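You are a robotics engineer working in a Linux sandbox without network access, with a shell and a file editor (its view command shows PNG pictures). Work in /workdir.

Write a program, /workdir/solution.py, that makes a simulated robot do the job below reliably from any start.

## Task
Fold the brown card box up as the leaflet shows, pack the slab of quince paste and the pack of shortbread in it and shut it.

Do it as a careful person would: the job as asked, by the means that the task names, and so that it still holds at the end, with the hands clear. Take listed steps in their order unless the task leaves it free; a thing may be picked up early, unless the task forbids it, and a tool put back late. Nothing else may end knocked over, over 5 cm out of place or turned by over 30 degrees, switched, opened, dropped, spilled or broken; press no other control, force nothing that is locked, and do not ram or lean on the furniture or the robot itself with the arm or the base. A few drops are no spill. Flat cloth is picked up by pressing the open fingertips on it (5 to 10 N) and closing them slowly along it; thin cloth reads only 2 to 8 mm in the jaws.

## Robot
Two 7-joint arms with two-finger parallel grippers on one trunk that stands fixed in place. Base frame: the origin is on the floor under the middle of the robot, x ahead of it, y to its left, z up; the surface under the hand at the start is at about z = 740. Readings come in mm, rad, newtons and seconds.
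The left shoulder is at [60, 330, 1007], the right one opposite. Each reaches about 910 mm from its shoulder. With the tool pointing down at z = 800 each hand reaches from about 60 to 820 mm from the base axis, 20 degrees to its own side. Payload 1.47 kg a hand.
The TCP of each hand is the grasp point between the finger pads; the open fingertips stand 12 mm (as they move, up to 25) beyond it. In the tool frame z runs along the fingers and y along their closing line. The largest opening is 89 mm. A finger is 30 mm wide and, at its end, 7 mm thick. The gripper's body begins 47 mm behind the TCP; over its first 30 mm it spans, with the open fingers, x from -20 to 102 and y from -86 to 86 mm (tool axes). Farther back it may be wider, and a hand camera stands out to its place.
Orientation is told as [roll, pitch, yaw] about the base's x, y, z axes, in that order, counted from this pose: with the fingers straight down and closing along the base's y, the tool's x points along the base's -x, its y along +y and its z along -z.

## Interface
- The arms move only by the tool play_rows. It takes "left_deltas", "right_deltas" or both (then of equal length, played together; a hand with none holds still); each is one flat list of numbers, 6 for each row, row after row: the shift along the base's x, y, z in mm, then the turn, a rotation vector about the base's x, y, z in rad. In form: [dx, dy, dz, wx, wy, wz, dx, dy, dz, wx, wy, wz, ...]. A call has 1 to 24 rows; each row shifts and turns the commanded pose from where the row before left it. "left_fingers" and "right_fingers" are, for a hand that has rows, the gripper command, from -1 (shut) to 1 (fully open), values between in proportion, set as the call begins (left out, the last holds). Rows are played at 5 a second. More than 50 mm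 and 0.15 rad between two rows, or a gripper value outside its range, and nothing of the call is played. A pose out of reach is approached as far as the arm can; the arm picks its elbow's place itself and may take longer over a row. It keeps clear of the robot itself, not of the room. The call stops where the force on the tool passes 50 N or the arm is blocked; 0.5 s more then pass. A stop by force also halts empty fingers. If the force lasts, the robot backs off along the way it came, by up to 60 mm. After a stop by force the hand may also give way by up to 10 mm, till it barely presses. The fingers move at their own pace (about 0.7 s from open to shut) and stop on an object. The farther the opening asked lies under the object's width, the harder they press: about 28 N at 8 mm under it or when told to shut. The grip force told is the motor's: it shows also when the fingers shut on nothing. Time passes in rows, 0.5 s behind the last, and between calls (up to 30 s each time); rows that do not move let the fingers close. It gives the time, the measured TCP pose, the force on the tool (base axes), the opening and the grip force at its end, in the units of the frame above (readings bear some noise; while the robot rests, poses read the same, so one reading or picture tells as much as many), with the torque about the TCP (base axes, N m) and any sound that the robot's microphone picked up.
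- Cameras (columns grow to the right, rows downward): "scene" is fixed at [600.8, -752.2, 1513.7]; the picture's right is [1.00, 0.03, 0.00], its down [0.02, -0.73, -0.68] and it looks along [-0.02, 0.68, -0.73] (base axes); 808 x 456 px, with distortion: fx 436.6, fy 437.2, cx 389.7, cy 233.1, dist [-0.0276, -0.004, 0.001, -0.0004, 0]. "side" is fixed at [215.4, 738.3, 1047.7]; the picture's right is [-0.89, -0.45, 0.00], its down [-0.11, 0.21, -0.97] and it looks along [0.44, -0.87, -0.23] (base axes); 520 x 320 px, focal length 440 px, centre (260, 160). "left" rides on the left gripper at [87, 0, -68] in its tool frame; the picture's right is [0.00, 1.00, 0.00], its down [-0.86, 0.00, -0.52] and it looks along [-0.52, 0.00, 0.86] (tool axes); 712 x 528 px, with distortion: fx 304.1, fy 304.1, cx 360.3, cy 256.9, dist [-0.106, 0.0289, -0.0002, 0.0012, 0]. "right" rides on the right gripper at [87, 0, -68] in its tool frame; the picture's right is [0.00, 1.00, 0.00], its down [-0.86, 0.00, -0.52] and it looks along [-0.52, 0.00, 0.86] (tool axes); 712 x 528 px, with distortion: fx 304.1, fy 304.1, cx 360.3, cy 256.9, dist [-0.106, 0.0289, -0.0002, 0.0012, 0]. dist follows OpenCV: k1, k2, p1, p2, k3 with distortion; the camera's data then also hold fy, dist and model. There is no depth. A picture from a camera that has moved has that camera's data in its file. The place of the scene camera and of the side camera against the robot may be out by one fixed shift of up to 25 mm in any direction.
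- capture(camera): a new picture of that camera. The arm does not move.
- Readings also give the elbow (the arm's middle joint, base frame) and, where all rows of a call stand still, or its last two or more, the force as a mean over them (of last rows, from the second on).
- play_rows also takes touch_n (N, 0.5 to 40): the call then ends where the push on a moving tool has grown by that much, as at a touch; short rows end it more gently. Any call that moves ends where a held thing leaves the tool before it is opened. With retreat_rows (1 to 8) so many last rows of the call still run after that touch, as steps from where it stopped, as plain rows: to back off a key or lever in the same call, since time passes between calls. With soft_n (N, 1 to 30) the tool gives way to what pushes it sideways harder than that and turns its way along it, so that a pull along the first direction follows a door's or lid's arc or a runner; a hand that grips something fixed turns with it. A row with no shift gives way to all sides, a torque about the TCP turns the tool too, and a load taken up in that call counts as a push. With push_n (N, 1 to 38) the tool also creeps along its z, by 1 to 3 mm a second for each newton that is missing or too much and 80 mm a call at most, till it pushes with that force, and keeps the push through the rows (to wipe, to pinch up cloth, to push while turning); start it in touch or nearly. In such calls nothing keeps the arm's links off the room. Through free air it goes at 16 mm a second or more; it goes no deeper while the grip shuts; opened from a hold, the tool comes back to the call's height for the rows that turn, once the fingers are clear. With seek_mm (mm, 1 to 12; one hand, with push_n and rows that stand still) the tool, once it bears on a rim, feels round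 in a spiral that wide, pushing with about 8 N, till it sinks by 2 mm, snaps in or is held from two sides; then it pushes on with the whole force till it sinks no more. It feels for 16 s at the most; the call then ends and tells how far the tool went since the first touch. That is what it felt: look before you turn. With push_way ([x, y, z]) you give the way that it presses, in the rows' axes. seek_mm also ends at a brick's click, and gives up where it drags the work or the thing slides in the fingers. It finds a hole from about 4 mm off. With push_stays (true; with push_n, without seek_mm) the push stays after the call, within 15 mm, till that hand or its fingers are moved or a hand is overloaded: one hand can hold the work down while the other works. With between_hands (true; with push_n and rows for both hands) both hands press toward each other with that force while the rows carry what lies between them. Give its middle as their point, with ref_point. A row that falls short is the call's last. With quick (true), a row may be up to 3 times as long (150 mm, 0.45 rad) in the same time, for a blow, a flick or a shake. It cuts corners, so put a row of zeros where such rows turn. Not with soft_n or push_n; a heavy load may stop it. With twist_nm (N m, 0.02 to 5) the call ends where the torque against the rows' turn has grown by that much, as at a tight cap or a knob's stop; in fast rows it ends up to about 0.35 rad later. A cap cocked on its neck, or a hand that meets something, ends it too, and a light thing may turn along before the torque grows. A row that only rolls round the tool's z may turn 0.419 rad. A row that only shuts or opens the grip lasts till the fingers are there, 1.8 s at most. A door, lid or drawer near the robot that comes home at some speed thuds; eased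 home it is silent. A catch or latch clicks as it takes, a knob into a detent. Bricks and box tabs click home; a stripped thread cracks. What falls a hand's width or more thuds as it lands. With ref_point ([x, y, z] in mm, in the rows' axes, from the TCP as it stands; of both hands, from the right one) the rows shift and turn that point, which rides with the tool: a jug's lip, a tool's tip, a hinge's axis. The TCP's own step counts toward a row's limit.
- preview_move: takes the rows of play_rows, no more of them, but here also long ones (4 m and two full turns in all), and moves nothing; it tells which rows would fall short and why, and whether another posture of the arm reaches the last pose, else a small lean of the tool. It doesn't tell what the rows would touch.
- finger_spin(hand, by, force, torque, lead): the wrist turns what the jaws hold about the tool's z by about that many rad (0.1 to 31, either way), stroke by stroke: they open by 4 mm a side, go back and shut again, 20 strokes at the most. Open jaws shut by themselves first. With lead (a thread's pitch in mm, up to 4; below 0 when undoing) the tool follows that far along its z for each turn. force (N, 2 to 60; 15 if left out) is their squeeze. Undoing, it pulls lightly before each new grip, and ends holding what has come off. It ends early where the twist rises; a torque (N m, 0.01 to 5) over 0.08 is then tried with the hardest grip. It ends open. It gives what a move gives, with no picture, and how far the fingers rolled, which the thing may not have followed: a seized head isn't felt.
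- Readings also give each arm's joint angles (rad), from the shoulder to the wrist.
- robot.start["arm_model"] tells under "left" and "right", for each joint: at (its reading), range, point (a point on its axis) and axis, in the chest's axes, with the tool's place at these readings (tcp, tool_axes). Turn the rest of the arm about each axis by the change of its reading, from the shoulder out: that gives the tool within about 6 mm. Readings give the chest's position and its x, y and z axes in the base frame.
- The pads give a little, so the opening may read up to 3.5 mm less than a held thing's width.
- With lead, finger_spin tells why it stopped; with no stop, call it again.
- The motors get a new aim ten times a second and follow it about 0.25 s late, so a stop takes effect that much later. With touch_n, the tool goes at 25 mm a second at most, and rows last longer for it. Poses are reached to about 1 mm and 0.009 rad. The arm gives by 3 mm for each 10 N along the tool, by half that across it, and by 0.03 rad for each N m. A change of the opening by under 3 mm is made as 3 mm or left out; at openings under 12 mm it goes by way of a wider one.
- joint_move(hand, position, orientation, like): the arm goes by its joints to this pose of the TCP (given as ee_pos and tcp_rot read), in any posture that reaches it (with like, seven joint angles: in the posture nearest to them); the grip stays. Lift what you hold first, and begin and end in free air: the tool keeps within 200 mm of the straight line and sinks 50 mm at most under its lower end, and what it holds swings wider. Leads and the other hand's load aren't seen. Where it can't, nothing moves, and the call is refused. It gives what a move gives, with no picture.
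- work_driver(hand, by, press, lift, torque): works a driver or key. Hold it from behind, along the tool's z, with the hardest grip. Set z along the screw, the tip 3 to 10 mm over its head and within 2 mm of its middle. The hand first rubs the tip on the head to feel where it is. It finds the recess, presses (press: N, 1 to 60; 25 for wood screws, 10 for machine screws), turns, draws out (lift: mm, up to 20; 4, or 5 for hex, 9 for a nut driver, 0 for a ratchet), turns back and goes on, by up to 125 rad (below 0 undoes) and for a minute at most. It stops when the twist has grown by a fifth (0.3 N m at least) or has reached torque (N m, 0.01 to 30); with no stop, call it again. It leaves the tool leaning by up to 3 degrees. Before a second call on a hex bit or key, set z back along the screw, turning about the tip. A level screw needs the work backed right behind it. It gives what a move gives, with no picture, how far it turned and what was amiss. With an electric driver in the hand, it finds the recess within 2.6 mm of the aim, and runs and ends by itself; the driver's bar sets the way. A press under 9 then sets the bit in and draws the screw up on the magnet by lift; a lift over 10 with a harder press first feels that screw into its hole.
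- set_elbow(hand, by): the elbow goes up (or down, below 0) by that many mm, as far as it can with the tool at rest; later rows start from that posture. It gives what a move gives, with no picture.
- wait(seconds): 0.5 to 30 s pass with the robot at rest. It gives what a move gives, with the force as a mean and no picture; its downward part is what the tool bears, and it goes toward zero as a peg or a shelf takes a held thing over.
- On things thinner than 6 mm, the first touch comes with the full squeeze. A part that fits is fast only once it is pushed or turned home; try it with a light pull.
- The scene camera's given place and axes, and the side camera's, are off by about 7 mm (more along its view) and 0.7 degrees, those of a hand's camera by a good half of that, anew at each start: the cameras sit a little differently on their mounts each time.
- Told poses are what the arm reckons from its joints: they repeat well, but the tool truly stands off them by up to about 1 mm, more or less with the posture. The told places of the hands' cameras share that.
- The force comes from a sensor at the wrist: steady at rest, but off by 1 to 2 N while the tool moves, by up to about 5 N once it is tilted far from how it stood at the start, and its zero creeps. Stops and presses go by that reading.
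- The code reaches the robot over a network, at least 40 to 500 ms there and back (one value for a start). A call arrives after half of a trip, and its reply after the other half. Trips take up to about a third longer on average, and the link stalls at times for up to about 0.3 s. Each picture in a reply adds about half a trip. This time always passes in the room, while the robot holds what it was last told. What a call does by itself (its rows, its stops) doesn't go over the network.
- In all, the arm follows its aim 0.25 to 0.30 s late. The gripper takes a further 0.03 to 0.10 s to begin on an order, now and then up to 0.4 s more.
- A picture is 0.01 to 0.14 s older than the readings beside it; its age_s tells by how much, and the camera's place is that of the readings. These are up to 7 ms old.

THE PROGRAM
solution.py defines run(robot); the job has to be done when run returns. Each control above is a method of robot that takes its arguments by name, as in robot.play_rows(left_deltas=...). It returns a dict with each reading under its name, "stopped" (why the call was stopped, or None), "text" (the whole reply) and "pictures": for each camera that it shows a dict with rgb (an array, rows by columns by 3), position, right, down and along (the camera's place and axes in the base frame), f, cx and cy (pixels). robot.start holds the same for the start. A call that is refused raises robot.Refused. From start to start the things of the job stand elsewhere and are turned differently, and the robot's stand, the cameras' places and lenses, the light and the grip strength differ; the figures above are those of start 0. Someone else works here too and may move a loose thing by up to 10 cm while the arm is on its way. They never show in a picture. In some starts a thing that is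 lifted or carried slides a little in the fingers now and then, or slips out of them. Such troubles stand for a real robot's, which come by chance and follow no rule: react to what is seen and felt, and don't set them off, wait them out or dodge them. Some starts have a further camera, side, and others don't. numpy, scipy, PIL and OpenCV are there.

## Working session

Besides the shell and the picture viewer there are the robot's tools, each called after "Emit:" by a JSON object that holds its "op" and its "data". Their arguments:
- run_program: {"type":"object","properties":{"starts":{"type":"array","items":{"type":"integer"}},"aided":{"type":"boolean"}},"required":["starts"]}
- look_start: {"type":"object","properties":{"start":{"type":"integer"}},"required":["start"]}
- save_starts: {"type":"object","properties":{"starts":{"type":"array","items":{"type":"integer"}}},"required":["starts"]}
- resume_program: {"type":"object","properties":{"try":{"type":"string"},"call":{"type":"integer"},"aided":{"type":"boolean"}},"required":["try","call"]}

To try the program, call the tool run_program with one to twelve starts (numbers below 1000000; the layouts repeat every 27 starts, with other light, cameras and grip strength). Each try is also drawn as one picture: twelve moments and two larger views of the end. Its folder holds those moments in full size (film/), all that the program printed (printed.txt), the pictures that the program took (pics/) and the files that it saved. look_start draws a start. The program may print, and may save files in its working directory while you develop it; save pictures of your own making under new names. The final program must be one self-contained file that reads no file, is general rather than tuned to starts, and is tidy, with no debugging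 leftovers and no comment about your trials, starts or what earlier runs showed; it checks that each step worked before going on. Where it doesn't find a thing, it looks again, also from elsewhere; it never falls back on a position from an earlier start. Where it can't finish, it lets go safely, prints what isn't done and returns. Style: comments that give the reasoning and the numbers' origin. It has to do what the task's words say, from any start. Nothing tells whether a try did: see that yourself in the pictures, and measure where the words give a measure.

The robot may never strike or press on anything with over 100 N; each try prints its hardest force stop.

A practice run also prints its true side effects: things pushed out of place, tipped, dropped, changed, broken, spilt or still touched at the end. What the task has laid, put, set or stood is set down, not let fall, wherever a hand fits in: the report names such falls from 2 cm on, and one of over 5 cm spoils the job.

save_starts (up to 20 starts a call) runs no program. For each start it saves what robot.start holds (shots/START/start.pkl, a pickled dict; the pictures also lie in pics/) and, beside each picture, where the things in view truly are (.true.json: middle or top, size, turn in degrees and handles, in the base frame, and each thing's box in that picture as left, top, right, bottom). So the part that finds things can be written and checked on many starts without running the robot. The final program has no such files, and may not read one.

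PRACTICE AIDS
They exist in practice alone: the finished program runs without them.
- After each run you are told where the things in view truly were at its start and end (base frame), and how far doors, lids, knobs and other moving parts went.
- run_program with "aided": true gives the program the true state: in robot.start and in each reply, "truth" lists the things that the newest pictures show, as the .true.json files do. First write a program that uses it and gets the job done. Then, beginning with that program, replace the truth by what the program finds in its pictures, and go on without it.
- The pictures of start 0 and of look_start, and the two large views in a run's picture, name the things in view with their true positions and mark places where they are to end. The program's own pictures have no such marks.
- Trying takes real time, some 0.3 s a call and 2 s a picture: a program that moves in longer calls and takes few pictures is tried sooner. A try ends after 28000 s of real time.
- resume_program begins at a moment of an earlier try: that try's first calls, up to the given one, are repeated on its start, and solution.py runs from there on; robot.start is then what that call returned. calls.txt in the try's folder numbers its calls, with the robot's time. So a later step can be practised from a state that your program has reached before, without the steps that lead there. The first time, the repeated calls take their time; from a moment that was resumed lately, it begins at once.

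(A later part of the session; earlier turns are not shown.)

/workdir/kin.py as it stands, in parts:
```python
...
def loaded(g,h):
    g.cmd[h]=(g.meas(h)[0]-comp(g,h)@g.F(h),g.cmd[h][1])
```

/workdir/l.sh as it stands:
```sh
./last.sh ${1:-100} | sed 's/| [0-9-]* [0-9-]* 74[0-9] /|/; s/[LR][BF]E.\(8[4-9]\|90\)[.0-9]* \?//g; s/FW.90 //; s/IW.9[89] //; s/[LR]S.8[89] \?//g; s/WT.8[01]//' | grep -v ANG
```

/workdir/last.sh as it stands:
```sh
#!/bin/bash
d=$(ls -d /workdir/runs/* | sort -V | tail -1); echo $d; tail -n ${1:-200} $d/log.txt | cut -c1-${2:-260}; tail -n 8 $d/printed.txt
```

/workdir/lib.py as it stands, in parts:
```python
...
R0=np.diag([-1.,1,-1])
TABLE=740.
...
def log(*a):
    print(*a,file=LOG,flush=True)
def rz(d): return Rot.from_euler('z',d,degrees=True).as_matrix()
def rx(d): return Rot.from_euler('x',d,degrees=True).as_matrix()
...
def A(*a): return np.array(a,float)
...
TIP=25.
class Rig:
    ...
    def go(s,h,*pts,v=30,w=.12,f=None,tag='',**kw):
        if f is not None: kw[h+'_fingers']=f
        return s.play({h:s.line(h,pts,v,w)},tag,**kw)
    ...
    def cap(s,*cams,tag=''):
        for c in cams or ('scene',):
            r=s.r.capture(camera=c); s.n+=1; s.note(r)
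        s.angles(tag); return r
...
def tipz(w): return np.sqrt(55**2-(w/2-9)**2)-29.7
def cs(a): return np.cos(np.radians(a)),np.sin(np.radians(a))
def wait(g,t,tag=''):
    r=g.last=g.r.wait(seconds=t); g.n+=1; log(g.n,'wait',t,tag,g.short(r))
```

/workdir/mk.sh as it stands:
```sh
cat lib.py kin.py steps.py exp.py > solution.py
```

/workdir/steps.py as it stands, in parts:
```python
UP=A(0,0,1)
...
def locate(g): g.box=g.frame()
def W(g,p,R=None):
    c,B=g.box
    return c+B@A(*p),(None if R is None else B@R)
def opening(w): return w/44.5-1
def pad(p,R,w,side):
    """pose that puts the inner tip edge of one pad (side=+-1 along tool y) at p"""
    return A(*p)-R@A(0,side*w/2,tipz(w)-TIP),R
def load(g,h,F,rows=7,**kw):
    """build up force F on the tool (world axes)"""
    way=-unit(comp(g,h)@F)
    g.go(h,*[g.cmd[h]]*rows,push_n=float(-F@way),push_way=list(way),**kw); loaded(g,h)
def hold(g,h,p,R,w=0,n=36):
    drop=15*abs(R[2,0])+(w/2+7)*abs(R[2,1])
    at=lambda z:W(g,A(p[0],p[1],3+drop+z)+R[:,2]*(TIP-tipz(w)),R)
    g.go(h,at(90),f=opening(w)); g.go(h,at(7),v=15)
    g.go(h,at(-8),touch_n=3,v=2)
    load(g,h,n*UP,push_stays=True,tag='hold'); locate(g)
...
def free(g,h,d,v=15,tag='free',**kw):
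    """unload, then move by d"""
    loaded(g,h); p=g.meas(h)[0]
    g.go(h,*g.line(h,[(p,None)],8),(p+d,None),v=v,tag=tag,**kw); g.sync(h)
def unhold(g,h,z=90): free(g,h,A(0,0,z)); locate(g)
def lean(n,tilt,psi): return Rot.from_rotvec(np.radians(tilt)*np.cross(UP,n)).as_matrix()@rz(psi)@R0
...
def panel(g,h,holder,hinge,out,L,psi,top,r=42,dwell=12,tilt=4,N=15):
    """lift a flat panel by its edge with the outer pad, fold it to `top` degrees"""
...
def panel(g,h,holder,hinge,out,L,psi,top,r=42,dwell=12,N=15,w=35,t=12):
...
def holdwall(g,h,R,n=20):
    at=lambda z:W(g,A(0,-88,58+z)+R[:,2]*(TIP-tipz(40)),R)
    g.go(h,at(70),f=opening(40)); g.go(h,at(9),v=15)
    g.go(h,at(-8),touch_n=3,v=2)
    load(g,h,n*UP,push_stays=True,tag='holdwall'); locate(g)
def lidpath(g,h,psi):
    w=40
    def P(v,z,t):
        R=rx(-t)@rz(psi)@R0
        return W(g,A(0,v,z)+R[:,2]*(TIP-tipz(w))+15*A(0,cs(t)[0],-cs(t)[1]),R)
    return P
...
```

Emit:
{"op": "resume_program", "data": {"try": "030_start17", "call": 224, "aided": true}}

```text
start 17: the program ran to its end; ended at 649 s after 15 calls; force stops 0; side effects: treat box front is still touched; treat box roll is still touched; picture: runs/031_start17/film.png
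truly, at the start (base frame, mm): brown card box middle [559.0, -123.0, 741.0], turned 1.0 degrees; slab of quince paste middle [694.0, -493.0, 748.0], turned 51.0 degrees; brown card box inside top [559.0, -121.0, 743.0], turned 1.0 degrees; pack of shortbread middle [600.0, 328.0, 748.0], turned 31.0 degrees; brown card box left lid wing middle [450.0, 101.0, 741.0], turned to 0.0 degrees (shut 90.0, open 0.0); brown card box lid middle [553.0, 100.0, 741.0], turned to 0.0 degrees (shut 90.0, open 0.0); brown card box left back ear middle [442.0, -14.0, 741.0], turned to 0.0 degrees (shut 90.0, open 0.0); brown card box back wall middle [556.0, -9.0, 741.0], turned to -0.0 degrees (shut 90.0, open 0.0); brown card box lid flap middle [551.0, 204.0, 741.0], turned to 0.0 degrees (shut 90.0, open 0.0); brown card box left front ear middle [448.0, -239.0, 741.0], turned to -0.0 degrees (shut 90.0, open 0.0); brown card box left side middle [445.0, -126.0, 741.0], turned to -0.0 degrees (shut 90.0, open 0.0); brown card box right lid wing middle [657.0, 106.0, 741.0], turned to 0.0 degrees (shut 90.0, open 0.0); brown card box front wall middle [562.0, -237.0, 741.0], turned to -0.0 degrees (shut 90.0, open 0.0); brown card box wall top middle [563.0, -268.0, 741.0], turned to -0.0 degrees (shut 90.0, open 0.0); brown card box right back ear middle [670.0, -8.0, 741.0], turned to 0.0 degrees (shut 90.0, open 0.0); brown card box inner wall middle [564.0, -299.0, 741.0], turned to -0.0 degrees (shut 90.0, open 0.0)
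truly, at the end (base frame, mm): brown card box middle [557.0, -124.0, 741.0], turned 1.0 degrees; slab of quince paste middle [694.0, -493.0, 748.0], turned 51.0 degrees; pack of shortbread middle [600.0, 328.0, 748.0], turned 31.0 degrees; brown card box wall top middle [559.0, -206.0, 797.0], turned to 80.3 degrees (shut 90.0, open 0.0); brown card box front wall middle [559.0, -210.0, 769.0], turned to 90.4 degrees (shut 90.0, open 0.0); brown card box inner wall middle [559.0, -203.0, 770.0], turned to 98.8 degrees (shut 90.0, open 0.0); brown card box lid flap middle [552.0, 103.0, 903.0], turned to 102.1 degrees (shut 90.0, open 0.0); brown card box lid middle [553.0, 64.0, 834.0], turned to 3.1 degrees (shut 90.0, open 0.0); brown card box left side middle [470.0, -126.0, 769.0], turned to 88.8 degrees (shut 90.0, open 0.0); brown card box right side middle [644.0, -122.0, 769.0], turned to 88.8 degrees (shut 90.0, open 0.0); brown card box right lid wing middle [632.0, 53.0, 851.0], turned to 96.9 degrees (shut 90.0, open 0.0); brown card box left lid wing middle [473.0, 50.0, 851.0], turned to 96.3 degrees (shut 90.0, open 0.0); brown card box left back ear middle [497.0, -42.0, 770.0], turned to 89.6 degrees (shut 90.0, open 0.0); brown card box right back ear middle [613.0, -39.0, 770.0], turned to 89.9 degrees (shut 90.0, open 0.0); brown card box back wall middle [554.0, -16.0, 759.0], turned to 40.5 degrees (shut 90.0, open 0.0); leaflet middle [877.0, 60.0, 873.0], turned -75.0 degrees
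truly, parts that move: brown card box left lid wing turns from 90 (shut) to 0 (open) degrees: 0 at the start, 0 to 96.4 on the way, 96.3 at the end; brown card box lid turns from 90 (shut) to 0 (open) degrees: 0 at the start, -0.7 to 15.5 on the way, 3.1 at the end; brown card box left back ear turns from 90 (shut) to 0 (open) degrees: 0 at the start, 0 to 90 on the way, 89.6 at the end; brown card box back wall turns from 90 (shut) to 0 (open) degrees: -0 at the start, -0.2 to 90.4 on the way, 40.5 at the end; brown card box lid flap turns from 90 (shut) to 0 (open) degrees: 0 at the start, 0 to 103 on the way, 102.1 at the end; brown card box left front ear turns from 90 (shut) to 0 (open) degrees: -0 at the start, -0 to -0 on the way, -0 at the end; brown card box left side turns from 90 (shut) to 0 (open) degrees: -0 at the start, -0 to 88.8 on the way, 88.8 at the end; brown card box right lid wing turns from 90 (shut) to 0 (open) degrees: 0 at the start, 0 to 97.1 on the way, 96.9 at the end
```

```bash
cd /workdir && sh l.sh 30; tail -1 $(ls -d runs/* | tail -1)/calls.txt
```

```text
/workdir/runs/031_start17
3 |y1 t0 BW=4 LLW=96 LF=102 RLW=97 
4 |y1 t0 BW=3 LLW=96 LF=102 RLW=97 
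5 table l(-1 267 -10) F(0 0 0) w89 rF(-2 -2 20) TOUCH |y1 t0 BW=2 LLW=96 LF=102 RLW=97 
6 edge l(-0 261 -9) F(0 0 -0) w89 rF(-2 -2 20)  
7 push l(-0 260 -9) F(0 6 0) w89 rF(-2 -2 20)  
8 lift l(-1 217 116) F(-1 2 -0) w89 rF(-2 -3 20)  |y1 t1 BW=25 LLW=96 L=14 LF=102 RLW=97 
9 up l(-0 176 154) F(-0 2 -0) w89 rF(-2 -3 20)  |y1 t0 BW=37 LLW=96 L=16 LF=102 RLW=97 
10 up l(-0 91 185) F(0 1 -0) w89 rF(-1 -2 20)  |y1 t0 BW=64 LLW=96 L=14 LF=102 RLW=97 
11 up l(-0 41 190) F(-0 1 -0) w89 rF(-2 -3 20)  |y1 t1 BW=80 LLW=96 L=13 LF=102 RLW=97 
12 up l(-0 8 185) F(-0 1 -0) w89 rF(-2 -2 20)  |y1 t0 BW=90 LLW=96 L=14 LF=102 RLW=97 
13 wait 12  
14 back l(1 232 191) F(-0 0 -0) w89 rF(-1 -2 19)  |y1 t0 BW=40 LLW=96 L=3 LF=102 RLW=97 
239 649.3 s capture
```

```bash
cd /workdir && cat >> steps.py <<'E'
def shut(g,h,holder,psi=270):
    P=lidpath(g,h,psi)
    a1=lambda a,r,t:P(86.6+r*cs(a)[0]+1.5*cs(a)[1],1.5+r*cs(a)[1]-1.5*cs(a)[0],t)
    a2=lambda b,s,t:P(86.6-s*cs(b)[1]+1.5*cs(b)[0],56.4+s*cs(b)[0]+1.5*cs(b)[1],t)
    g.go(h,P(290,200,30),f=opening(40)); g.go(h,P(290,100,30),v=20)
    g.go(h,a1(36,200,30),a1(48,195,30),a1(60,190,30),a1(75,188,25),a1(90,186,20),v=12,tag='up')
    g.go(h,*[a2(b,131+b/6,20) for b in range(5,31,5)],tag='fwd')
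    g.go(h,*[a2(b,131+b/6,20) for b in range(33,49,3)],tag='fwd')
    free(g,holder,g.box[1]@A(0,-60,60))
    g.go(holder,W(g,(0,-260,150),rx(25)@rz(90)@R0))
    for b0 in(48,58,68,78):
        g.go(h,*[a2(b,131+b/6,20) for b in np.linspace(b0,b0+10,6)[1:]],tag='down')
    g.cap('side')
    g.go(h,a2(90,146,20),a2(91,146,20),tag='home')
    wait(g,12); g.cap('side')
    g.go(h,*[a2(b,146,20) for b in range(90,70,-2)],tag='let')
    g.go(h,P(0,250,20),v=10,tag='away')
E
cat > exp.py <<'E'
def run(robot):
    g=Rig(robot); locate(g); loaded(g,'right'); g.cap('scene','side')
    shut(g,'left','right')
    g.cap('side','scene')
E
sh mk.sh
```

```text
(no output)
```

Emit:
{"op": "resume_program", "data": {"try": "031_start17", "call": 239, "aided": true}}

```text
start 17: the program crashed; ended at 649 s after 0 calls; force stops 0; side effects: treat box front is still touched; treat box roll is still touched; picture: runs/032_start17/film.png
truly, at the start (base frame, mm): brown card box middle [559.0, -123.0, 741.0], turned 1.0 degrees; slab of quince paste middle [694.0, -493.0, 748.0], turned 51.0 degrees; brown card box inside top [559.0, -121.0, 743.0], turned 1.0 degrees; pack of shortbread middle [600.0, 328.0, 748.0], turned 31.0 degrees; brown card box left lid wing middle [450.0, 101.0, 741.0], turned to 0.0 degrees (shut 90.0, open 0.0); brown card box lid middle [553.0, 100.0, 741.0], turned to 0.0 degrees (shut 90.0, open 0.0); brown card box left back ear middle [442.0, -14.0, 741.0], turned to 0.0 degrees (shut 90.0, open 0.0); brown card box back wall middle [556.0, -9.0, 741.0], turned to -0.0 degrees (shut 90.0, open 0.0); brown card box lid flap middle [551.0, 204.0, 741.0], turned to 0.0 degrees (shut 90.0, open 0.0); brown card box left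 front ear middle [448.0, -239.0, 741.0], turned to -0.0 degrees (shut 90.0, open 0.0); brown card box left side middle [445.0, -126.0, 741.0], turned to -0.0 degrees (shut 90.0, open 0.0); brown card box right lid wing middle [657.0, 106.0, 741.0], turned to 0.0 degrees (shut 90.0, open 0.0); brown card box front wall middle [562.0, -237.0, 741.0], turned to -0.0 degrees (shut 90.0, open 0.0); brown card box wall top middle [563.0, -268.0, 741.0], turned to -0.0 degrees (shut 90.0, open 0.0); brown card box right back ear middle [670.0, -8.0, 741.0], turned to 0.0 degrees (shut 90.0, open 0.0); brown card box inner wall middle [564.0, -299.0, 741.0], turned to -0.0 degrees (shut 90.0, open 0.0)
truly, at the end (base frame, mm): brown card box middle [557.0, -124.0, 741.0], turned 1.0 degrees; slab of quince paste middle [694.0, -493.0, 748.0], turned 51.0 degrees; brown card box inside top [557.0, -122.0, 743.0], turned 1.0 degrees; pack of shortbread middle [600.0, 328.0, 748.0], turned 31.0 degrees; brown card box wall top middle [559.0, -206.0, 797.0], turned to 80.3 degrees (shut 90.0, open 0.0); brown card box front wall middle [559.0, -210.0, 769.0], turned to 90.4 degrees (shut 90.0, open 0.0); brown card box inner wall middle [559.0, -203.0, 770.0], turned to 98.8 degrees (shut 90.0, open 0.0); brown card box lid flap middle [552.0, 103.0, 903.0], turned to 102.1 degrees (shut 90.0, open 0.0); brown card box left front ear middle [501.0, -208.0, 770.0], turned to 90.5 degrees (shut 90.0, open 0.0); brown card box lid middle [553.0, 64.0, 834.0], turned to 3.1 degrees (shut 90.0, open 0.0); brown card box left side middle [470.0, -126.0, 769.0], turned to 88.8 degrees (shut 90.0, open 0.0); brown card box right side middle [644.0, -122.0, 769.0], turned to 88.8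 degrees (shut 90.0, open 0.0); brown card box right lid wing middle [632.0, 53.0, 851.0], turned to 96.9 degrees (shut 90.0, open 0.0); brown card box left lid wing middle [473.0, 50.0, 851.0], turned to 96.3 degrees (shut 90.0, open 0.0); brown card box left back ear middle [497.0, -42.0, 770.0], turned to 89.6 degrees (shut 90.0, open 0.0); brown card box right back ear middle [613.0, -39.0, 770.0], turned to 89.9 degrees (shut 90.0, open 0.0)
truly, parts that move: brown card box left lid wing turns from 90 (shut) to 0 (open) degrees: 0 at the start, 0 to 96.3 on the way, 96.3 at the end; brown card box lid turns from 90 (shut) to 0 (open) degrees: 0 at the start, -0.7 to 15.5 on the way, 3.1 at the end; brown card box left back ear turns from 90 (shut) to 0 (open) degrees: 0 at the start, 0 to 90 on the way, 89.6 at the end; brown card box back wall turns from 90 (shut) to 0 (open) degrees: -0 at the start, -0 to 90.4 on the way, 90.4 at the end; brown card box lid flap turns from 90 (shut) to 0 (open) degrees: 0 at the start, 0 to 102.2 on the way, 102.1 at the end; brown card box left front ear turns from 90 (shut) to 0 (open) degrees: -0 at the start, -0 to 90.5 on the way, 90.5 at the end; brown card box left side turns from 90 (shut) to 0 (open) degrees: -0 at the start, -0 to 88.8 on the way, 88.8 at the end; brown card box right lid wing turns from 90 (shut) to 0 (open) degrees: 0 at the start, 0 to 97 on the way, 96.9 at the end
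Traceback (most recent call last):
  File "solution.py", line 309, in run
    g=Rig(robot); locate(g); loaded(g,'right'); g.cap('scene','side')
  File "solution.py", line 19, in __init__
    s.note(robot.start); s.box=s.frame() if s.T else None
                               ~~~~~~~^^
  File "solution.py", line 85, in frame
    yaw=[np.degrees(np.arctan2(*(lambda d:(-d[0],d[1]))(A(*s.T[k]['pivot'])-c))) for k in ('lid',) if k in s.fresh and s.T['back wall']['now']<3]
                                                                                                                       ~~~^^^^^^^^^^^^^
KeyError: 'back wall'
```

```bash
cd /workdir && sh l.sh 30; tail -1 $(ls -d runs/* | tail -1)/calls.txt
```

```text
/workdir/runs/032_start17
    g=Rig(robot); locate(g); loaded(g,'right'); g.cap('scene','side')
  File "solution.py", line 19, in __init__
    s.note(robot.start); s.box=s.frame() if s.T else None
                               ~~~~~~~^^
  File "solution.py", line 85, in frame
    yaw=[np.degrees(np.arctan2(*(lambda d:(-d[0],d[1]))(A(*s.T[k]['pivot'])-c))) for k in ('lid',) if k in s.fresh and s.T['back wall']['now']<3]
                                                                                                                       ~~~^^^^^^^^^^^^^
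KeyError: 'back wall'
239 649.3 s capture
```

```bash
cd /workdir && sed -i "s/s.T\['back wall'\]\['now'\]<3\]/s.T.get('back wall',{}).get('now',9)<1]/" lib.py && sh mk.sh
```

```text
(no output)
```

Emit:
{"op": "resume_program", "data": {"try": "031_start17", "call": 239, "aided": true}}

```text
start 17: the program ran to its end; ended at 698 s after 22 calls; force stops 0; side effects: none; picture: runs/033_start17/film.png
truly, at the start (base frame, mm): brown card box middle [559.0, -123.0, 741.0], turned 1.0 degrees; slab of quince paste middle [694.0, -493.0, 748.0], turned 51.0 degrees; brown card box inside top [559.0, -121.0, 743.0], turned 1.0 degrees; pack of shortbread middle [600.0, 328.0, 748.0], turned 31.0 degrees; brown card box left lid wing middle [450.0, 101.0, 741.0], turned to 0.0 degrees (shut 90.0, open 0.0); brown card box lid middle [553.0, 100.0, 741.0], turned to 0.0 degrees (shut 90.0, open 0.0); brown card box left back ear middle [442.0, -14.0, 741.0], turned to 0.0 degrees (shut 90.0, open 0.0); brown card box back wall middle [556.0, -9.0, 741.0], turned to -0.0 degrees (shut 90.0, open 0.0); brown card box lid flap middle [551.0, 204.0, 741.0], turned to 0.0 degrees (shut 90.0, open 0.0); brown card box left front ear middle [448.0, -239.0, 741.0], turned to -0.0 degrees (shut 90.0, open 0.0); brown card box left side middle [445.0, -126.0, 741.0], turned to -0.0 degrees (shut 90.0, open 0.0); brown card box right lid wing middle [657.0, 106.0, 741.0], turned to 0.0 degrees (shut 90.0, open 0.0); brown card box front wall middle [562.0, -237.0, 741.0], turned to -0.0 degrees (shut 90.0, open 0.0); brown card box wall top middle [563.0, -268.0, 741.0], turned to -0.0 degrees (shut 90.0, open 0.0); brown card box right back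 ear middle [670.0, -8.0, 741.0], turned to 0.0 degrees (shut 90.0, open 0.0); brown card box inner wall middle [564.0, -299.0, 741.0], turned to -0.0 degrees (shut 90.0, open 0.0)
truly, at the end (base frame, mm): brown card box middle [559.0, -140.0, 741.0], turned 1.0 degrees; slab of quince paste middle [694.0, -493.0, 748.0], turned 51.0 degrees; brown card box inside top [559.0, -138.0, 743.0], turned 1.0 degrees; pack of shortbread middle [600.0, 328.0, 748.0], turned 31.0 degrees; brown card box lid flap middle [559.0, -185.0, 874.0], turned to 102.6 degrees (shut 90.0, open 0.0); brown card box lid middle [558.0, -111.0, 846.0], turned to 59.9 degrees (shut 90.0, open 0.0); brown card box left lid wing middle [479.0, -128.0, 831.0], turned to 96.3 degrees (shut 90.0, open 0.0); brown card box right lid wing middle [638.0, -125.0, 831.0], turned to 96.9 degrees (shut 90.0, open 0.0); brown card box wall top middle [560.0, -223.0, 797.0], turned to 80.2 degrees (shut 90.0, open 0.0); brown card box front wall middle [560.0, -227.0, 769.0], turned to 89.6 degrees (shut 90.0, open 0.0); brown card box inner wall middle [560.0, -219.0, 771.0], turned to 98.9 degrees (shut 90.0, open 0.0); brown card box left front ear middle [503.0, -224.0, 769.0], turned to 89.6 degrees (shut 90.0, open 0.0); brown card box right front ear middle [617.0, -222.0, 769.0], turned to 89.6 degrees (shut 90.0, open 0.0); brown card box back wall middle [557.0, -50.0, 769.0], turned to 82.7 degrees (shut 90.0, open 0.0); brown card box left back ear middle [500.0, -57.0, 769.0], turned to 89.1 degrees (shut 90.0, open 0.0); brown card box right back ear middle [615.0, -55.0, 769.0], turned to 89.1 degrees (shut 90.0, open 0.0)
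truly, parts that move: brown card box left lid wing turns from 90 (shut) to 0 (open) degrees: 0 at the start, 0 to 96.4 on the way, 96.3 at the end; brown card box lid turns from 90 (shut) to 0 (open) degrees: 0 at the start, 0 to 92.4 on the way, 59.9 at the end; brown card box left back ear turns from 90 (shut) to 0 (open) degrees: 0 at the start, 0 to 90 on the way, 89.1 at the end; brown card box back wall turns from 90 (shut) to 0 (open) degrees: -0 at the start, -0 to 90.5 on the way, 82.7 at the end; brown card box lid flap turns from 90 (shut) to 0 (open) degrees: 0 at the start, 0 to 103.4 on the way, 102.6 at the end; brown card box left front ear turns from 90 (shut) to 0 (open) degrees: -0 at the start, -0 to 90.5 on the way, 89.6 at the end; brown card box left side turns from 90 (shut) to 0 (open) degrees: -0 at the start, -0 to 89.6 on the way, 89.6 at the end; brown card box right lid wing turns from 90 (shut) to 0 (open) degrees: 0 at the start, 0 to 96.9 on the way, 96.9 at the end
```

```bash
cd /workdir && sh l.sh 30; tail -1 $(ls -d runs/* | tail -1)/calls.txt
```

```text
/workdir/runs/033_start17
3 |y1 t0 LLW=96 L=3 LF=102 RLW=97 
5 up l(-0 102 181) F(0 1 -0) w40 rF(-1 -3 20)  |y1 t0 BW=84 LLW=96 L=8 LF=102 RLW=97 
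6 fwd l(-0 34 169) F(-0 2 -0) w40 rF(-1 -3 19)  |y1 t1 BW=90 LLW=96 L=29 LF=102 RLW=97 
7 fwd l(-1 -2 145) F(0 1 -0) w40 rF(-1 -2 20)  |y1 t0 BW=90 LLW=96 L=48 LF=102 RLW=97 
8 free r(-2 -110 75) F(-1 -1 0) w40 STOP row 5 (right hand): the held thing left the tool; the commanded pose  |y1 t0 BW=90 LLW=96 L=48 LF=102 RLW=97 
9 free+ r(-1 -149 114) F(-1 -1 0) w40  |y1 t0 BW=90 LLW=96 L=47 LF=102 RLW=97 
10 |y1 t0 BW=90 LLW=96 L=47 LF=102 RLW=97 
11 down l(0 -18 126) F(-0 0 0) w40  |y1 t0 BW=90 LLW=96 L=56 LF=102 RLW=97 
12 down l(-0 -31 105) F(-0 0 1) w40  |y1 t0 BW=90 LLW=96 L=66 LF=102 RLW=97 
13 down l(0 -40 82) F(0 1 1) w40  |y1 t0 BW=90 LLW=96 L=78 LF=102 RLW=97 
14 down l(-0 -45 57) F(-0 1 2) w40  |y1 t0 BW=90 LLW=96 LS=90 L=92 LF=102 RLW=97 RS=90 
16 home l(1 -46 57) F(-3 3 9) w41  |y1 t0 BW=90 LLW=96 LS=90 L=92 LF=103 RLW=97 RS=90 
17 wait 12  
19 let l(0 -39 97) F(0 -0 0) w40  |y1 t0 BW=86 LLW=96 LS=90 L=75 LF=103 RLW=97 RS=90 
20 away l(-1 15 245) F(-0 0 -0) w40  |y1 t0 BW=83 LLW=96 LS?90 L=60 LF=103 RLW=97 RS?90 
261 698.1 s capture
```

```bash
cd /workdir && grep -n "down\|home\|let" runs/033*/log.txt | cut -c1-110
cat >> steps.py <<'E'
def backwall(g,h,L=264.4,N=6):
    n=A(0,1,0); o=A(0,86.6,0); nw=g.box[1]@n
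    side=np.sign(lean(n,0,180)[:,1]@n)
    P=lambda d,z,t=4:W(g,*pad(o+d*n+z*UP,lean(n,t,180),89,side))
    g.go(h,P(L+7,90),f=1)
    g.go(h,P(L+7,30),P(L+7,5),v=15)
    g.go(h,P(L+7,-3),touch_n=2,v=1,tag='table')
    g.go(h,*[g.cmd[h]]*5,push_n=4,push_way=list(-nw),tag='edge'); loaded(g,h)
    load(g,h,N*nw,5,tag='push')
    p0=g.cmd[h][0]
    g.go(h,*[(p0-nw*(L+8)*(1-cs(a)[0])+UP*(L-4)*cs(a)[1],None) for a in np.linspace(0,35,21)[1:]],push_n=N,push_way=list(-nw),tag='lift')
    loaded(g,h)
    arc=lambda a,r,t:P(r*cs(a)[0],r*cs(a)[1],t)
    g.go(h,arc(40,L-13,14),arc(48,L-20,24),v=8,w=.05,tag='up')
    g.go(h,arc(60,L-28,25),arc(75,L-30,20),arc(88,L-30,15),arc(98,L-32,15),v=12,tag='up')
    g.go(h,arc(80,L-20,15),arc(60,L-10,15),arc(45,L+5,15),arc(45,L+50,15),v=20,tag='back')
    g.cap('side')
    R=rx(-10)@rz(180)@R0
    g.go(h,W(g,(0,200,230),R),f=opening(10))
    g.go(h,W(g,(0,200,110),R),W(g,(0,215,60),R),W(g,(0,220,7),R),v=10,tag='flat')
    wait(g,12)
    g.go(h,W(g,(0,220,120),R),v=10,tag='let')
    g.cap('side')
E
cat > exp.py <<'E'
def run(robot):
    g=Rig(robot); locate(g); loaded(g,'left')
    g.go('right',W(g,(0,-200,150),rz(90)@R0),f=opening(40))
    unhold(g,'left',120); g.go('left',W(g,(0,400,150),rz(180)@R0)); g.cap('scene','side'); locate(g)
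    holdwall(g,'right',rx(25)@rz(90)@R0)
    backwall(g,'left')
    g.go('left',W(g,(0,400,150),rz(270)@R0)); unhold(g,'right',100); g.cap('scene','side')
    g.go('right',W(g,(0,165,160),rx(25)@rz(90)@R0))
    hold(g,'right',(0,165),rx(25)@rz(90)@R0,40); g.cap('side')
E
sh mk.sh
```

```text
9:11 down l(0 -18 126) F(-0 0 0) w40  | 558 -131 741 y1 t0 BW=90 FW=90 IW=99 LBE?90 LFE=90 LLW=96 LS=89 L=56 L
10:12 down l(-0 -31 105) F(-0 0 1) w40  | 558 -134 741 y1 t0 BW=90 FW=90 IW=99 LBE?90 LFE=90 LLW=96 LS=89 L=66
11:13 down l(0 -40 82) F(0 1 1) w40  | 558 -136 741 y1 t0 BW=90 FW=90 IW=99 LBE?90 LFE=90 LLW=96 LS=89 L=78 LF
12:14 down l(-0 -45 57) F(-0 1 2) w40  | 558 -139 741 y1 t0 BW=90 FW=90 IW=99 LBE?90 LFE=90 LLW=96 LS=90 L=92 
14:16 home l(1 -46 57) F(-3 3 9) w41  | 559 -140 741 y1 t0 BW=90 FW=90 IW=99 LBE?90 LFE=90 LLW=96 LS=90 L=92 L
17:19 let l(0 -39 97) F(0 -0 0) w40  | 559 -140 741 y1 t0 BW=86 FW=90 IW=99 LBE?90 LFE=90 LLW=96 LS=90 L=75 LF
```

Emit:
{"op": "resume_program", "data": {"try": "028_start17", "call": 134, "aided": true}}

```text
start 17: the program ran to its end; ended at 467 s after 36 calls; force stops 0; side effects: treat box lid is still touched; picture: runs/034_start17/film.png
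truly, at the start (base frame, mm): brown card box middle [559.0, -123.0, 741.0], turned 1.0 degrees; slab of quince paste middle [694.0, -493.0, 748.0], turned 51.0 degrees; brown card box inside top [559.0, -121.0, 743.0], turned 1.0 degrees; pack of shortbread middle [600.0, 328.0, 748.0], turned 31.0 degrees; brown card box left lid wing middle [450.0, 101.0, 741.0], turned to 0.0 degrees (shut 90.0, open 0.0); brown card box lid middle [553.0, 100.0, 741.0], turned to 0.0 degrees (shut 90.0, open 0.0); brown card box left back ear middle [442.0, -14.0, 741.0], turned to 0.0 degrees (shut 90.0, open 0.0); brown card box back wall middle [556.0, -9.0, 741.0], turned to -0.0 degrees (shut 90.0, open 0.0); brown card box lid flap middle [551.0, 204.0, 741.0], turned to 0.0 degrees (shut 90.0, open 0.0); brown card box left front ear middle [448.0, -239.0, 741.0], turned to -0.0 degrees (shut 90.0, open 0.0); brown card box left side middle [445.0, -126.0, 741.0], turned to -0.0 degrees (shut 90.0, open 0.0); brown card box right lid wing middle [657.0, 106.0, 741.0], turned to 0.0 degrees (shut 90.0, open 0.0); brown card box front wall middle [562.0, -237.0, 741.0], turned to -0.0 degrees (shut 90.0, open 0.0); brown card box wall top middle [563.0, -268.0, 741.0], turned to -0.0 degrees (shut 90.0, open 0.0); brown card box right back ear middle [670.0, -8.0, 741.0], turned to 0.0 degrees (shut 90.0, open 0.0); brown card box inner wall middle [564.0, -299.0, 741.0], turned to -0.0 degrees (shut 90.0, open 0.0)
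truly, at the end (base frame, mm): brown card box middle [558.0, -123.0, 742.0], turned 1.0 degrees; slab of quince paste middle [694.0, -493.0, 748.0], turned 51.0 degrees; brown card box inside top [558.0, -122.0, 743.0], turned 1.0 degrees; pack of shortbread middle [600.0, 328.0, 748.0], turned 31.0 degrees; brown card box back wall middle [555.0, -9.0, 741.0], turned to -0.1 degrees (shut 90.0, open 0.0); brown card box lid middle [552.0, 100.0, 741.0], turned to 0.2 degrees (shut 90.0, open 0.0); brown card box left back ear middle [498.0, -41.0, 770.0], turned to 88.6 degrees (shut 90.0, open 0.0); brown card box right back ear middle [613.0, -38.0, 770.0], turned to 87.8 degrees (shut 90.0, open 0.0); brown card box left lid wing middle [449.0, 101.0, 742.0], turned to 0.3 degrees (shut 90.0, open 0.0); brown card box right lid wing middle [656.0, 106.0, 742.0], turned to 0.3 degrees (shut 90.0, open 0.0); brown card box lid flap middle [550.0, 204.0, 742.0], turned to 0.6 degrees (shut 90.0, open 0.0); brown card box left side middle [471.0, -125.0, 769.0], turned to 88.8 degrees (shut 90.0, open 0.0); brown card box right side middle [645.0, -121.0, 769.0], turned to 88.8 degrees (shut 90.0, open 0.0); brown card box inner wall middle [559.0, -203.0, 771.0], turned to 98.8 degrees (shut 90.0, open 0.0); brown card box wall top middle [560.0, -207.0, 797.0], turned to 80.4 degrees (shut 90.0, open 0.0); brown card box front wall middle [560.0, -210.0, 769.0], turned to 89.6 degrees (shut 90.0, open 0.0)
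truly, parts that move: brown card box left lid wing turns from 90 (shut) to 0 (open) degrees: 0 at the start, 0 to 0.3 on the way, 0.3 at the end; brown card box lid turns from 90 (shut) to 0 (open) degrees: 0 at the start, -0.6 to 0.2 on the way, 0.2 at the end; brown card box left back ear turns from 90 (shut) to 0 (open) degrees: 0 at the start, 0 to 88.7 on the way, 88.6 at the end; brown card box back wall turns from 90 (shut) to 0 (open) degrees: -0 at the start, -0.1 to 0.5 on the way, -0.1 at the end; brown card box lid flap turns from 90 (shut) to 0 (open) degrees: 0 at the start, 0 to 0.6 on the way, 0.6 at the end; brown card box left front ear turns from 90 (shut) to 0 (open) degrees: -0 at the start, -0 to 89.6 on the way, 89.6 at the end; brown card box left side turns from 90 (shut) to 0 (open) degrees: -0 at the start, -0 to 88.8 on the way, 88.8 at the end; brown card box right lid wing turns from 90 (shut) to 0 (open) degrees: 0 at the start, 0 to 0.3 on the way, 0.3 at the end
```

```bash
cd /workdir && cat > l.sh <<'E'
./last.sh ${1:-100} | sed 's/ 74[0-9] y/ y/; s/[LR][BF]E.\(8[4-9]\|9[01]\)[.0-9]* \?//g; s/FW.\(89\|90\|91\) //; s/IW.9[89] //; s/[LR]S.\(8[89]\|90\) \?//g; s/WT.8[01]//' | grep -v ANG
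tail -1 $(ls -d runs/* | tail -1)/calls.txt
E
sh l.sh 50
```

```text
/workdir/runs/034_start17
1 | 558 -124 y1 t0 
2 free l(-1 50 129) F(-1 -0 -0) w0  | 557 -124 y1 t0 
3 | 557 -124 y1 t0 
6 | 557 -124 y1 t0 
8  r(0 -88 56) F(-1 -1 1) w40 TOUCH 
9 holdwall r(-0 -88 55) F(-1 -1 20) w42  | 557 -124 y1 t0 
10 | 557 -124 y1 t0 
12 table l(-0 313 -9) F(-0 0 0) w89 rF(-2 -1 20) TOUCH 
13 edge l(0 307 -9) F(-0 3 0) w89 rF(-2 -1 20)  | 557 -124 y1 t0 
14 push l(0 306 -9) F(-1 7 1) w89 rF(-2 -1 20)  | 558 -124 y1 t0 
15 lift l(-0 255 140) F(-0 -0 0) w89 rF(-1 -1 20)  | 557 -124 y1 t0 
16 up l(0 204 188) F(-0 0 0) w89 rF(-2 -2 20)  | 557 -124 y1 t0 
17 up l(-1 9 230) F(-0 0 -0) w89 rF(-1 -1 20)  
18 back l(-0 262 221) F(-0 -0 0) w89 rF(-1 -2 19)  
21 flat l(-0 219 15) F(-0 0 0) w10 rF(-2 -2 20)  | 558 -124 y1 t0 
22 flat l(-0 220 8) F(-1 0 -0) w10 rF(-1 -2 19)  
23 wait 12  
24 let l(-0 219 120) F(-0 0 -0) w10 rF(-1 -2 20)  
26 | 558 -124 y1 t0 
27 free r(-2 -90 59) F(-1 -1 0) w40 STOP row 3 (right hand): the held thing left the tool; the commanded pose  | 557 -124 y1 t0 
28 free+ r(0 -89 155) F(-1 -0 0) w40  
31 | 557 -124 y1 t0 
34  r(1 166 8) F(-1 -1 1) w40 TOUCH | 558 -123 y1 t0 
35 hold r(-1 166 7) F(-1 -1 35) w44  
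170 466.9 s capture
```

```bash
cd /workdir && python3 - <<'E'
s=open('steps.py').read()
i=s.rindex('def backwall')
t=s[i:].replace("N=6)","N=9)").replace("    g.go(h,*[(p0-nw*(L+8)*(1-cs(a)[0])+UP*(L-4)*cs(a)[1],None) for a in np.linspace(0,35,21)[1:]],push_n=N,push_way=list(-nw),tag='lift')\n",
"""    g.go(h,*[(p0-nw*(L+8)*(1-cs(a)[0])+UP*(L-4)*cs(a)[1],None) for a in 8*np.linspace(0,1,17)[1:]**1.5],push_n=N,push_way=list(-nw),tag='lift')
    loaded(g,h); p1=g.cmd[h][0]; f=lambda a:-nw*(L+8)*(1-cs(a)[0])+UP*(L-4)*cs(a)[1]
    g.go(h,*[(p1+f(a)-f(8),None) for a in np.linspace(8,35,21)[1:]],push_n=5,push_way=list(-nw),tag='lift')
""")
open('steps.py','w').write(s[:i]+t)
s=open('exp.py').read()
s=s.replace("""    g=Rig(robot); locate(g); loaded(g,'left')
    g.go('right',W(g,(0,-200,150),rz(90)@R0),f=opening(40))
    unhold(g,'left',120); g.go('left',W(g,(0,400,150),rz(180)@R0)); g.cap('scene','side'); locate(g)
    holdwall(g,'right',rx(25)@rz(90)@R0)
""","""    g=Rig(robot); g.cap('scene','side'); locate(g); loaded(g,'right')
""")
open('exp.py','w').write(s)
E
sh mk.sh; sed -n 135,146p runs/034*/calls.txt
```

```text
135 383.7 s play_rows
136 386.9 s play_rows
137 390.4 s play_rows
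138 390.6 s capture
139 390.9 s capture
140 393.4 s play_rows
141 395.2 s play_rows
142 397.5 s play_rows
143 399.6 s play_rows
144 401.2 s play_rows
145 403.1 s play_rows
146 405.4 s play_rows
```

Emit:
{"op": "resume_program", "data": {"try": "034_start17", "call": 144, "aided": true}}

```text
start 17: the program ran to its end; ended at 473 s after 30 calls; force stops 0; side effects: treat box lid is still touched; picture: runs/035_start17/film.png
truly, at the start (base frame, mm): brown card box middle [559.0, -123.0, 741.0], turned 1.0 degrees; slab of quince paste middle [694.0, -493.0, 748.0], turned 51.0 degrees; brown card box inside top [559.0, -121.0, 743.0], turned 1.0 degrees; pack of shortbread middle [600.0, 328.0, 748.0], turned 31.0 degrees; brown card box left lid wing middle [450.0, 101.0, 741.0], turned to 0.0 degrees (shut 90.0, open 0.0); brown card box lid middle [553.0, 100.0, 741.0], turned to 0.0 degrees (shut 90.0, open 0.0); brown card box left back ear middle [442.0, -14.0, 741.0], turned to 0.0 degrees (shut 90.0, open 0.0); brown card box back wall middle [556.0, -9.0, 741.0], turned to -0.0 degrees (shut 90.0, open 0.0); brown card box lid flap middle [551.0, 204.0, 741.0], turned to 0.0 degrees (shut 90.0, open 0.0); brown card box left front ear middle [448.0, -239.0, 741.0], turned to -0.0 degrees (shut 90.0, open 0.0); brown card box left side middle [445.0, -126.0, 741.0], turned to -0.0 degrees (shut 90.0, open 0.0); brown card box right lid wing middle [657.0, 106.0, 741.0], turned to 0.0 degrees (shut 90.0, open 0.0); brown card box front wall middle [562.0, -237.0, 741.0], turned to -0.0 degrees (shut 90.0, open 0.0); brown card box wall top middle [563.0, -268.0, 741.0], turned to -0.0 degrees (shut 90.0, open 0.0); brown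 card box right back ear middle [670.0, -8.0, 741.0], turned to 0.0 degrees (shut 90.0, open 0.0); brown card box inner wall middle [564.0, -299.0, 741.0], turned to -0.0 degrees (shut 90.0, open 0.0)
truly, at the end (base frame, mm): brown card box middle [558.0, -124.0, 742.0], turned 1.0 degrees; slab of quince paste middle [694.0, -493.0, 748.0], turned 51.0 degrees; brown card box inside top [558.0, -122.0, 743.0], turned 1.0 degrees; pack of shortbread middle [600.0, 328.0, 748.0], turned 31.0 degrees; brown card box back wall middle [555.0, -9.0, 741.0], turned to -0.1 degrees (shut 90.0, open 0.0); brown card box lid middle [553.0, 100.0, 741.0], turned to 0.1 degrees (shut 90.0, open 0.0); brown card box left back ear middle [498.0, -41.0, 770.0], turned to 88.6 degrees (shut 90.0, open 0.0); brown card box right back ear middle [613.0, -38.0, 770.0], turned to 87.8 degrees (shut 90.0, open 0.0); brown card box left lid wing middle [449.0, 100.0, 742.0], turned to 0.3 degrees (shut 90.0, open 0.0); brown card box right lid wing middle [656.0, 105.0, 742.0], turned to 0.3 degrees (shut 90.0, open 0.0); brown card box lid flap middle [550.0, 204.0, 742.0], turned to 0.5 degrees (shut 90.0, open 0.0); brown card box left side middle [471.0, -126.0, 769.0], turned to 88.8 degrees (shut 90.0, open 0.0); brown card box right side middle [645.0, -122.0, 769.0], turned to 88.7 degrees (shut 90.0, open 0.0); brown card box inner wall middle [560.0, -203.0, 771.0], turned to 98.7 degrees (shut 90.0, open 0.0); brown card box wall top middle [560.0, -207.0, 797.0], turned to 80.4 degrees (shut 90.0, open 0.0); brown card box front wall middle [560.0, -210.0, 769.0], turned to 89.6 degrees (shut 90.0, open 0.0)
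truly, parts that move: brown card box left lid wing turns from 90 (shut) to 0 (open) degrees: 0 at the start, 0 to 0.3 on the way, 0.3 at the end; brown card box lid turns from 90 (shut) to 0 (open) degrees: 0 at the start, -0.6 to 7.1 on the way, 0.1 at the end; brown card box left back ear turns from 90 (shut) to 0 (open) degrees: 0 at the start, 0 to 88.7 on the way, 88.6 at the end; brown card box back wall turns from 90 (shut) to 0 (open) degrees: -0 at the start, -0.6 to 1.7 on the way, -0.1 at the end; brown card box lid flap turns from 90 (shut) to 0 (open) degrees: 0 at the start, 0 to 3.9 on the way, 0.5 at the end; brown card box left front ear turns from 90 (shut) to 0 (open) degrees: -0 at the start, -0 to 89.8 on the way, 89.6 at the end; brown card box left side turns from 90 (shut) to 0 (open) degrees: -0 at the start, -0 to 88.8 on the way, 88.8 at the end; brown card box right lid wing turns from 90 (shut) to 0 (open) degrees: 0 at the start, 0 to 0.3 on the way, 0.3 at the end
```

```bash
cd /workdir && sh l.sh 50
```

```text
/workdir/runs/035_start17
3 | 557 -124 y1 t0 
5 table l(-0 313 -9) F(-0 -0 0) w89 rF(-2 -1 20) TOUCH 
6 edge l(0 307 -9) F(-1 5 1) w89 rF(-2 -1 20)  | 557 -124 y1 t0 
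7 push l(0 307 -10) F(-1 9 1) w89 rF(-2 -1 20)  
8 lift l(1 303 27) F(-0 8 1) w89 rF(-1 -2 20)  | 557 -124 y1 t0 BW=2 L=7 LF=4 
9 lift l(-0 246 141) F(-0 0 0) w89 rF(-2 -2 20)  | 557 -124 y1 t0 BW?2 
10 up l(-1 204 188) F(-0 0 0) w89 rF(-2 -2 20)  | 557 -124 y1 t0 
11 up l(0 8 229) F(-0 0 0) w89 rF(-2 -2 20)  
12 back l(-1 263 221) F(0 -0 -0) w89 rF(-2 -2 20)  
15 flat l(1 219 16) F(0 -0 0) w10 rF(-2 -2 20)  | 558 -124 y1 t0 
16 flat l(0 220 7) F(-0 0 -0) w10 rF(-1 -2 19)  
17 wait 12  
18 let l(-0 220 120) F(-0 0 0) w10 rF(-2 -2 20)  
20 | 558 -124 y1 t0 
21 free r(-1 -90 59) F(-1 -1 0) w40 STOP row 3 (right hand): the held thing left the tool; the commanded pose  | 557 -124 y1 t0 
22 free+ r(-1 -89 155) F(-1 -0 0) w40  
25 | 557 -124 y1 t0 
28  r(0 165 8) F(-1 -1 1) w40 TOUCH | 558 -124 y1 t0 
29 hold r(-1 166 7) F(-3 -1 36) w44  
174 472.9 s capture
```

```bash
cd /workdir
cat >> steps.py <<'E'
def backwall(g,h,L=219.5,N=6):
    n=A(0,1,0); o=A(0,86.6,0); nw=g.box[1]@n
    side=np.sign(lean(n,0,180)[:,1]@n)
    P=lambda d,z,t=4:W(g,*pad(o+d*n+z*UP,lean(n,t,180),89,side))
    g.go(h,P(L+35,90),f=1)
    g.go(h,P(L+35,30),P(L+30,5),P(L+7,5),v=10,tag='near')
    g.go(h,P(L+7,-3),touch_n=2,v=1,tag='table')
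    g.go(h,*[g.cmd[h]]*5,push_n=4,push_way=list(-nw),tag='edge'); loaded(g,h)
    load(g,h,N*nw,5,tag='push')
    p0=g.cmd[h][0]
    g.go(h,*[(p0-nw*(L+5)*(1-cs(a)[0])+UP*(L-3)*cs(a)[1],None) for a in 35*np.linspace(0,1,25)[1:]**1.4],push_n=N,push_way=list(-nw),tag='lift')
    loaded(g,h)
    arc=lambda a,r,t:P(r*cs(a)[0],r*cs(a)[1],t)
    g.go(h,arc(40,207,14),arc(48,200,24),v=8,w=.05,tag='up')
    g.go(h,arc(60,192,25),arc(75,190,20),arc(90,190,15),arc(100,189,15),v=10,tag='up')
    g.go(h,arc(80,200,15),arc(60,210,15),arc(45,235,15),arc(45,290,15),v=15,tag='back')
def pack(g,h,name,v0,v1,carry):
    t=g.T[name]; c=A(*t['centre']); yaw=(t['yaw']+90)%180-90
    R=rz(180+yaw)@R0; at=lambda z,w=52:(A(c[0],c[1],TABLE+z-(TIP-tipz(w))),R)
    g.go(h,(g.cmd[h][0]*A(1,1,0)+UP*(TABLE+carry+40),None),at(carry+40),at(60),f=opening(75))
    g.go(h,at(4),v=12,tag='at')
    g.go(h,at(4),f=opening(46),tag='grip'); log(g.last[h+'_finger_force'])
    Q=lambda v,z:W(g,(0,v,z+4-(TIP-tipz(52))),rz(180)@R0)
    g.go(h,at(4+carry),Q(v0,carry),Q(v0,70),v=20,tag='carry')
    g.go(h,Q(v0,6),v=10,tag='in')
    g.go(h,Q(v1,6),v=4,tag='shift')
    g.go(h,Q(v1,-2),v=1.5,touch_n=2,tag='down')
    g.go(h,g.cmd[h],f=opening(58),tag='open')
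    g.go(h,Q(v1,80),Q(v1,carry),v=20,tag='out'); g.cap('scene'); log(g.T[name])
E
cat > exp.py <<'E'
def run(robot):
    g=Rig(robot); locate(g); loaded(g,'left')
    g.go('right',W(g,(0,-200,150),rz(90)@R0),f=opening(40))
    unhold(g,'left',120); g.go('left',W(g,(0,400,150),rz(270)@R0)); g.cap('scene','side'); locate(g)
    g.go('right',W(g,(0,165,130),rx(25)@rz(90)@R0))
    hold(g,'right',(0,165),rx(25)@rz(90)@R0,40)
    panel(g,'left','right',(82,255),(1,0),43,270,155,r=34,N=17)
    panel(g,'left','right',(-82,255),(-1,0),43,270,155,r=34,N=17)
    panel(g,'left','right',(0,304.6),(0,1),46.4,180,108,r=37,N=17)
    g.go('left',W(g,(0,330,150),rz(180)@R0))
    unhold(g,'right',130)
    g.go('right',W(g,(0,-88,150),rx(25)@rz(90)@R0)); g.cap('scene','side'); locate(g)
    holdwall(g,'right',rx(25)@rz(90)@R0)
    backwall(g,'left')
    unhold(g,'right',100); g.cap('scene','side'); locate(g)
    pack(g,'right','slab of quince paste',-18,-20,80)
    g.go('right',W(g,(0,-280,150),rz(90)@R0))
    pack(g,'left','pack of shortbread',48,38,215)
    g.go('left',W(g,(0,300,260),rz(180)@R0)); g.cap('side','scene')
E
sh mk.sh
```

```text
(no output)
```

Emit:
{"op": "resume_program", "data": {"try": "028_start17", "call": 134, "aided": true}}

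```text
start 17: the program ran to its end; ended at 662 s after 112 calls; force stops 0; side effects: none; picture: runs/036_start17/film.png
truly, at the start (base frame, mm): brown card box middle [559.0, -123.0, 741.0], turned 1.0 degrees; slab of quince paste middle [694.0, -493.0, 748.0], turned 51.0 degrees; brown card box inside top [559.0, -121.0, 743.0], turned 1.0 degrees; pack of shortbread middle [600.0, 328.0, 748.0], turned 31.0 degrees; brown card box left lid wing middle [450.0, 101.0, 741.0], turned to 0.0 degrees (shut 90.0, open 0.0); brown card box lid middle [553.0, 100.0, 741.0], turned to 0.0 degrees (shut 90.0, open 0.0); brown card box left back ear middle [442.0, -14.0, 741.0], turned to 0.0 degrees (shut 90.0, open 0.0); brown card box back wall middle [556.0, -9.0, 741.0], turned to -0.0 degrees (shut 90.0, open 0.0); brown card box lid flap middle [551.0, 204.0, 741.0], turned to 0.0 degrees (shut 90.0, open 0.0); brown card box left front ear middle [448.0, -239.0, 741.0], turned to -0.0 degrees (shut 90.0, open 0.0); brown card box left side middle [445.0, -126.0, 741.0], turned to -0.0 degrees (shut 90.0, open 0.0); brown card box right lid wing middle [657.0, 106.0, 741.0], turned to 0.0 degrees (shut 90.0, open 0.0); brown card box front wall middle [562.0, -237.0, 741.0], turned to -0.0 degrees (shut 90.0, open 0.0); brown card box wall top middle [563.0, -268.0, 741.0], turned to -0.0 degrees (shut 90.0, open 0.0); brown card box right back ear middle [670.0, -8.0, 741.0], turned to 0.0 degrees (shut 90.0, open 0.0); brown card box inner wall middle [564.0, -299.0, 741.0], turned to -0.0 degrees (shut 90.0, open 0.0)
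truly, at the end (base frame, mm): brown card box middle [558.0, -124.0, 741.0], turned 2.0 degrees; slab of quince paste middle [694.0, -492.0, 748.0], turned 52.0 degrees; brown card box inside top [558.0, -122.0, 743.0], turned 2.0 degrees; pack of shortbread middle [651.0, 369.0, 748.0], turned 30.0 degrees; brown card box lid flap middle [551.0, 127.0, 887.0], turned to 63.5 degrees (shut 90.0, open 0.0); brown card box wall top middle [560.0, -208.0, 797.0], turned to 80.4 degrees (shut 90.0, open 0.0); brown card box lid middle [552.0, 75.0, 808.0], turned to 32.8 degrees (shut 90.0, open 0.0); brown card box front wall middle [560.0, -211.0, 769.0], turned to 89.6 degrees (shut 90.0, open 0.0); brown card box left lid wing middle [471.0, 61.0, 826.0], turned to 91.4 degrees (shut 90.0, open 0.0); brown card box right lid wing middle [634.0, 65.0, 826.0], turned to 91.5 degrees (shut 90.0, open 0.0); brown card box inner wall middle [560.0, -204.0, 771.0], turned to 98.8 degrees (shut 90.0, open 0.0); brown card box right front ear middle [618.0, -206.0, 770.0], turned to 89.6 degrees (shut 90.0, open 0.0); brown card box left front ear middle [502.0, -209.0, 770.0], turned to 89.6 degrees (shut 90.0, open 0.0); brown card box right side middle [645.0, -122.0, 769.0], turned to 88.8 degrees (shut 90.0, open 0.0); brown card box left side middle [471.0, -127.0, 769.0], turned to 88.8 degrees (shut 90.0, open 0.0); brown card box back wall middle [555.0, -10.0, 747.0], turned to 11.0 degrees (shut 90.0, open 0.0)
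truly, parts that move: brown card box left lid wing turns from 90 (shut) to 0 (open) degrees: 0 at the start, 0 to 152.9 on the way, 91.4 at the end; brown card box lid turns from 90 (shut) to 0 (open) degrees: 0 at the start, -0.6 to 76.4 on the way, 32.8 at the end; brown card box left back ear turns from 90 (shut) to 0 (open) degrees: 0 at the start, 0 to 114.5 on the way, 89.6 at the end; brown card box back wall turns from 90 (shut) to 0 (open) degrees: -0 at the start, -0.3 to 20.8 on the way, 11 at the end; brown card box lid flap turns from 90 (shut) to 0 (open) degrees: 0 at the start, 0 to 108.3 on the way, 63.5 at the end; brown card box left front ear turns from 90 (shut) to 0 (open) degrees: -0 at the start, -0 to 90.8 on the way, 89.6 at the end; brown card box left side turns from 90 (shut) to 0 (open) degrees: -0 at the start, -0 to 88.8 on the way, 88.8 at the end; brown card box right lid wing turns from 90 (shut) to 0 (open) degrees: 0 at the start, 0 to 153.1 on the way, 91.5 at the end
```

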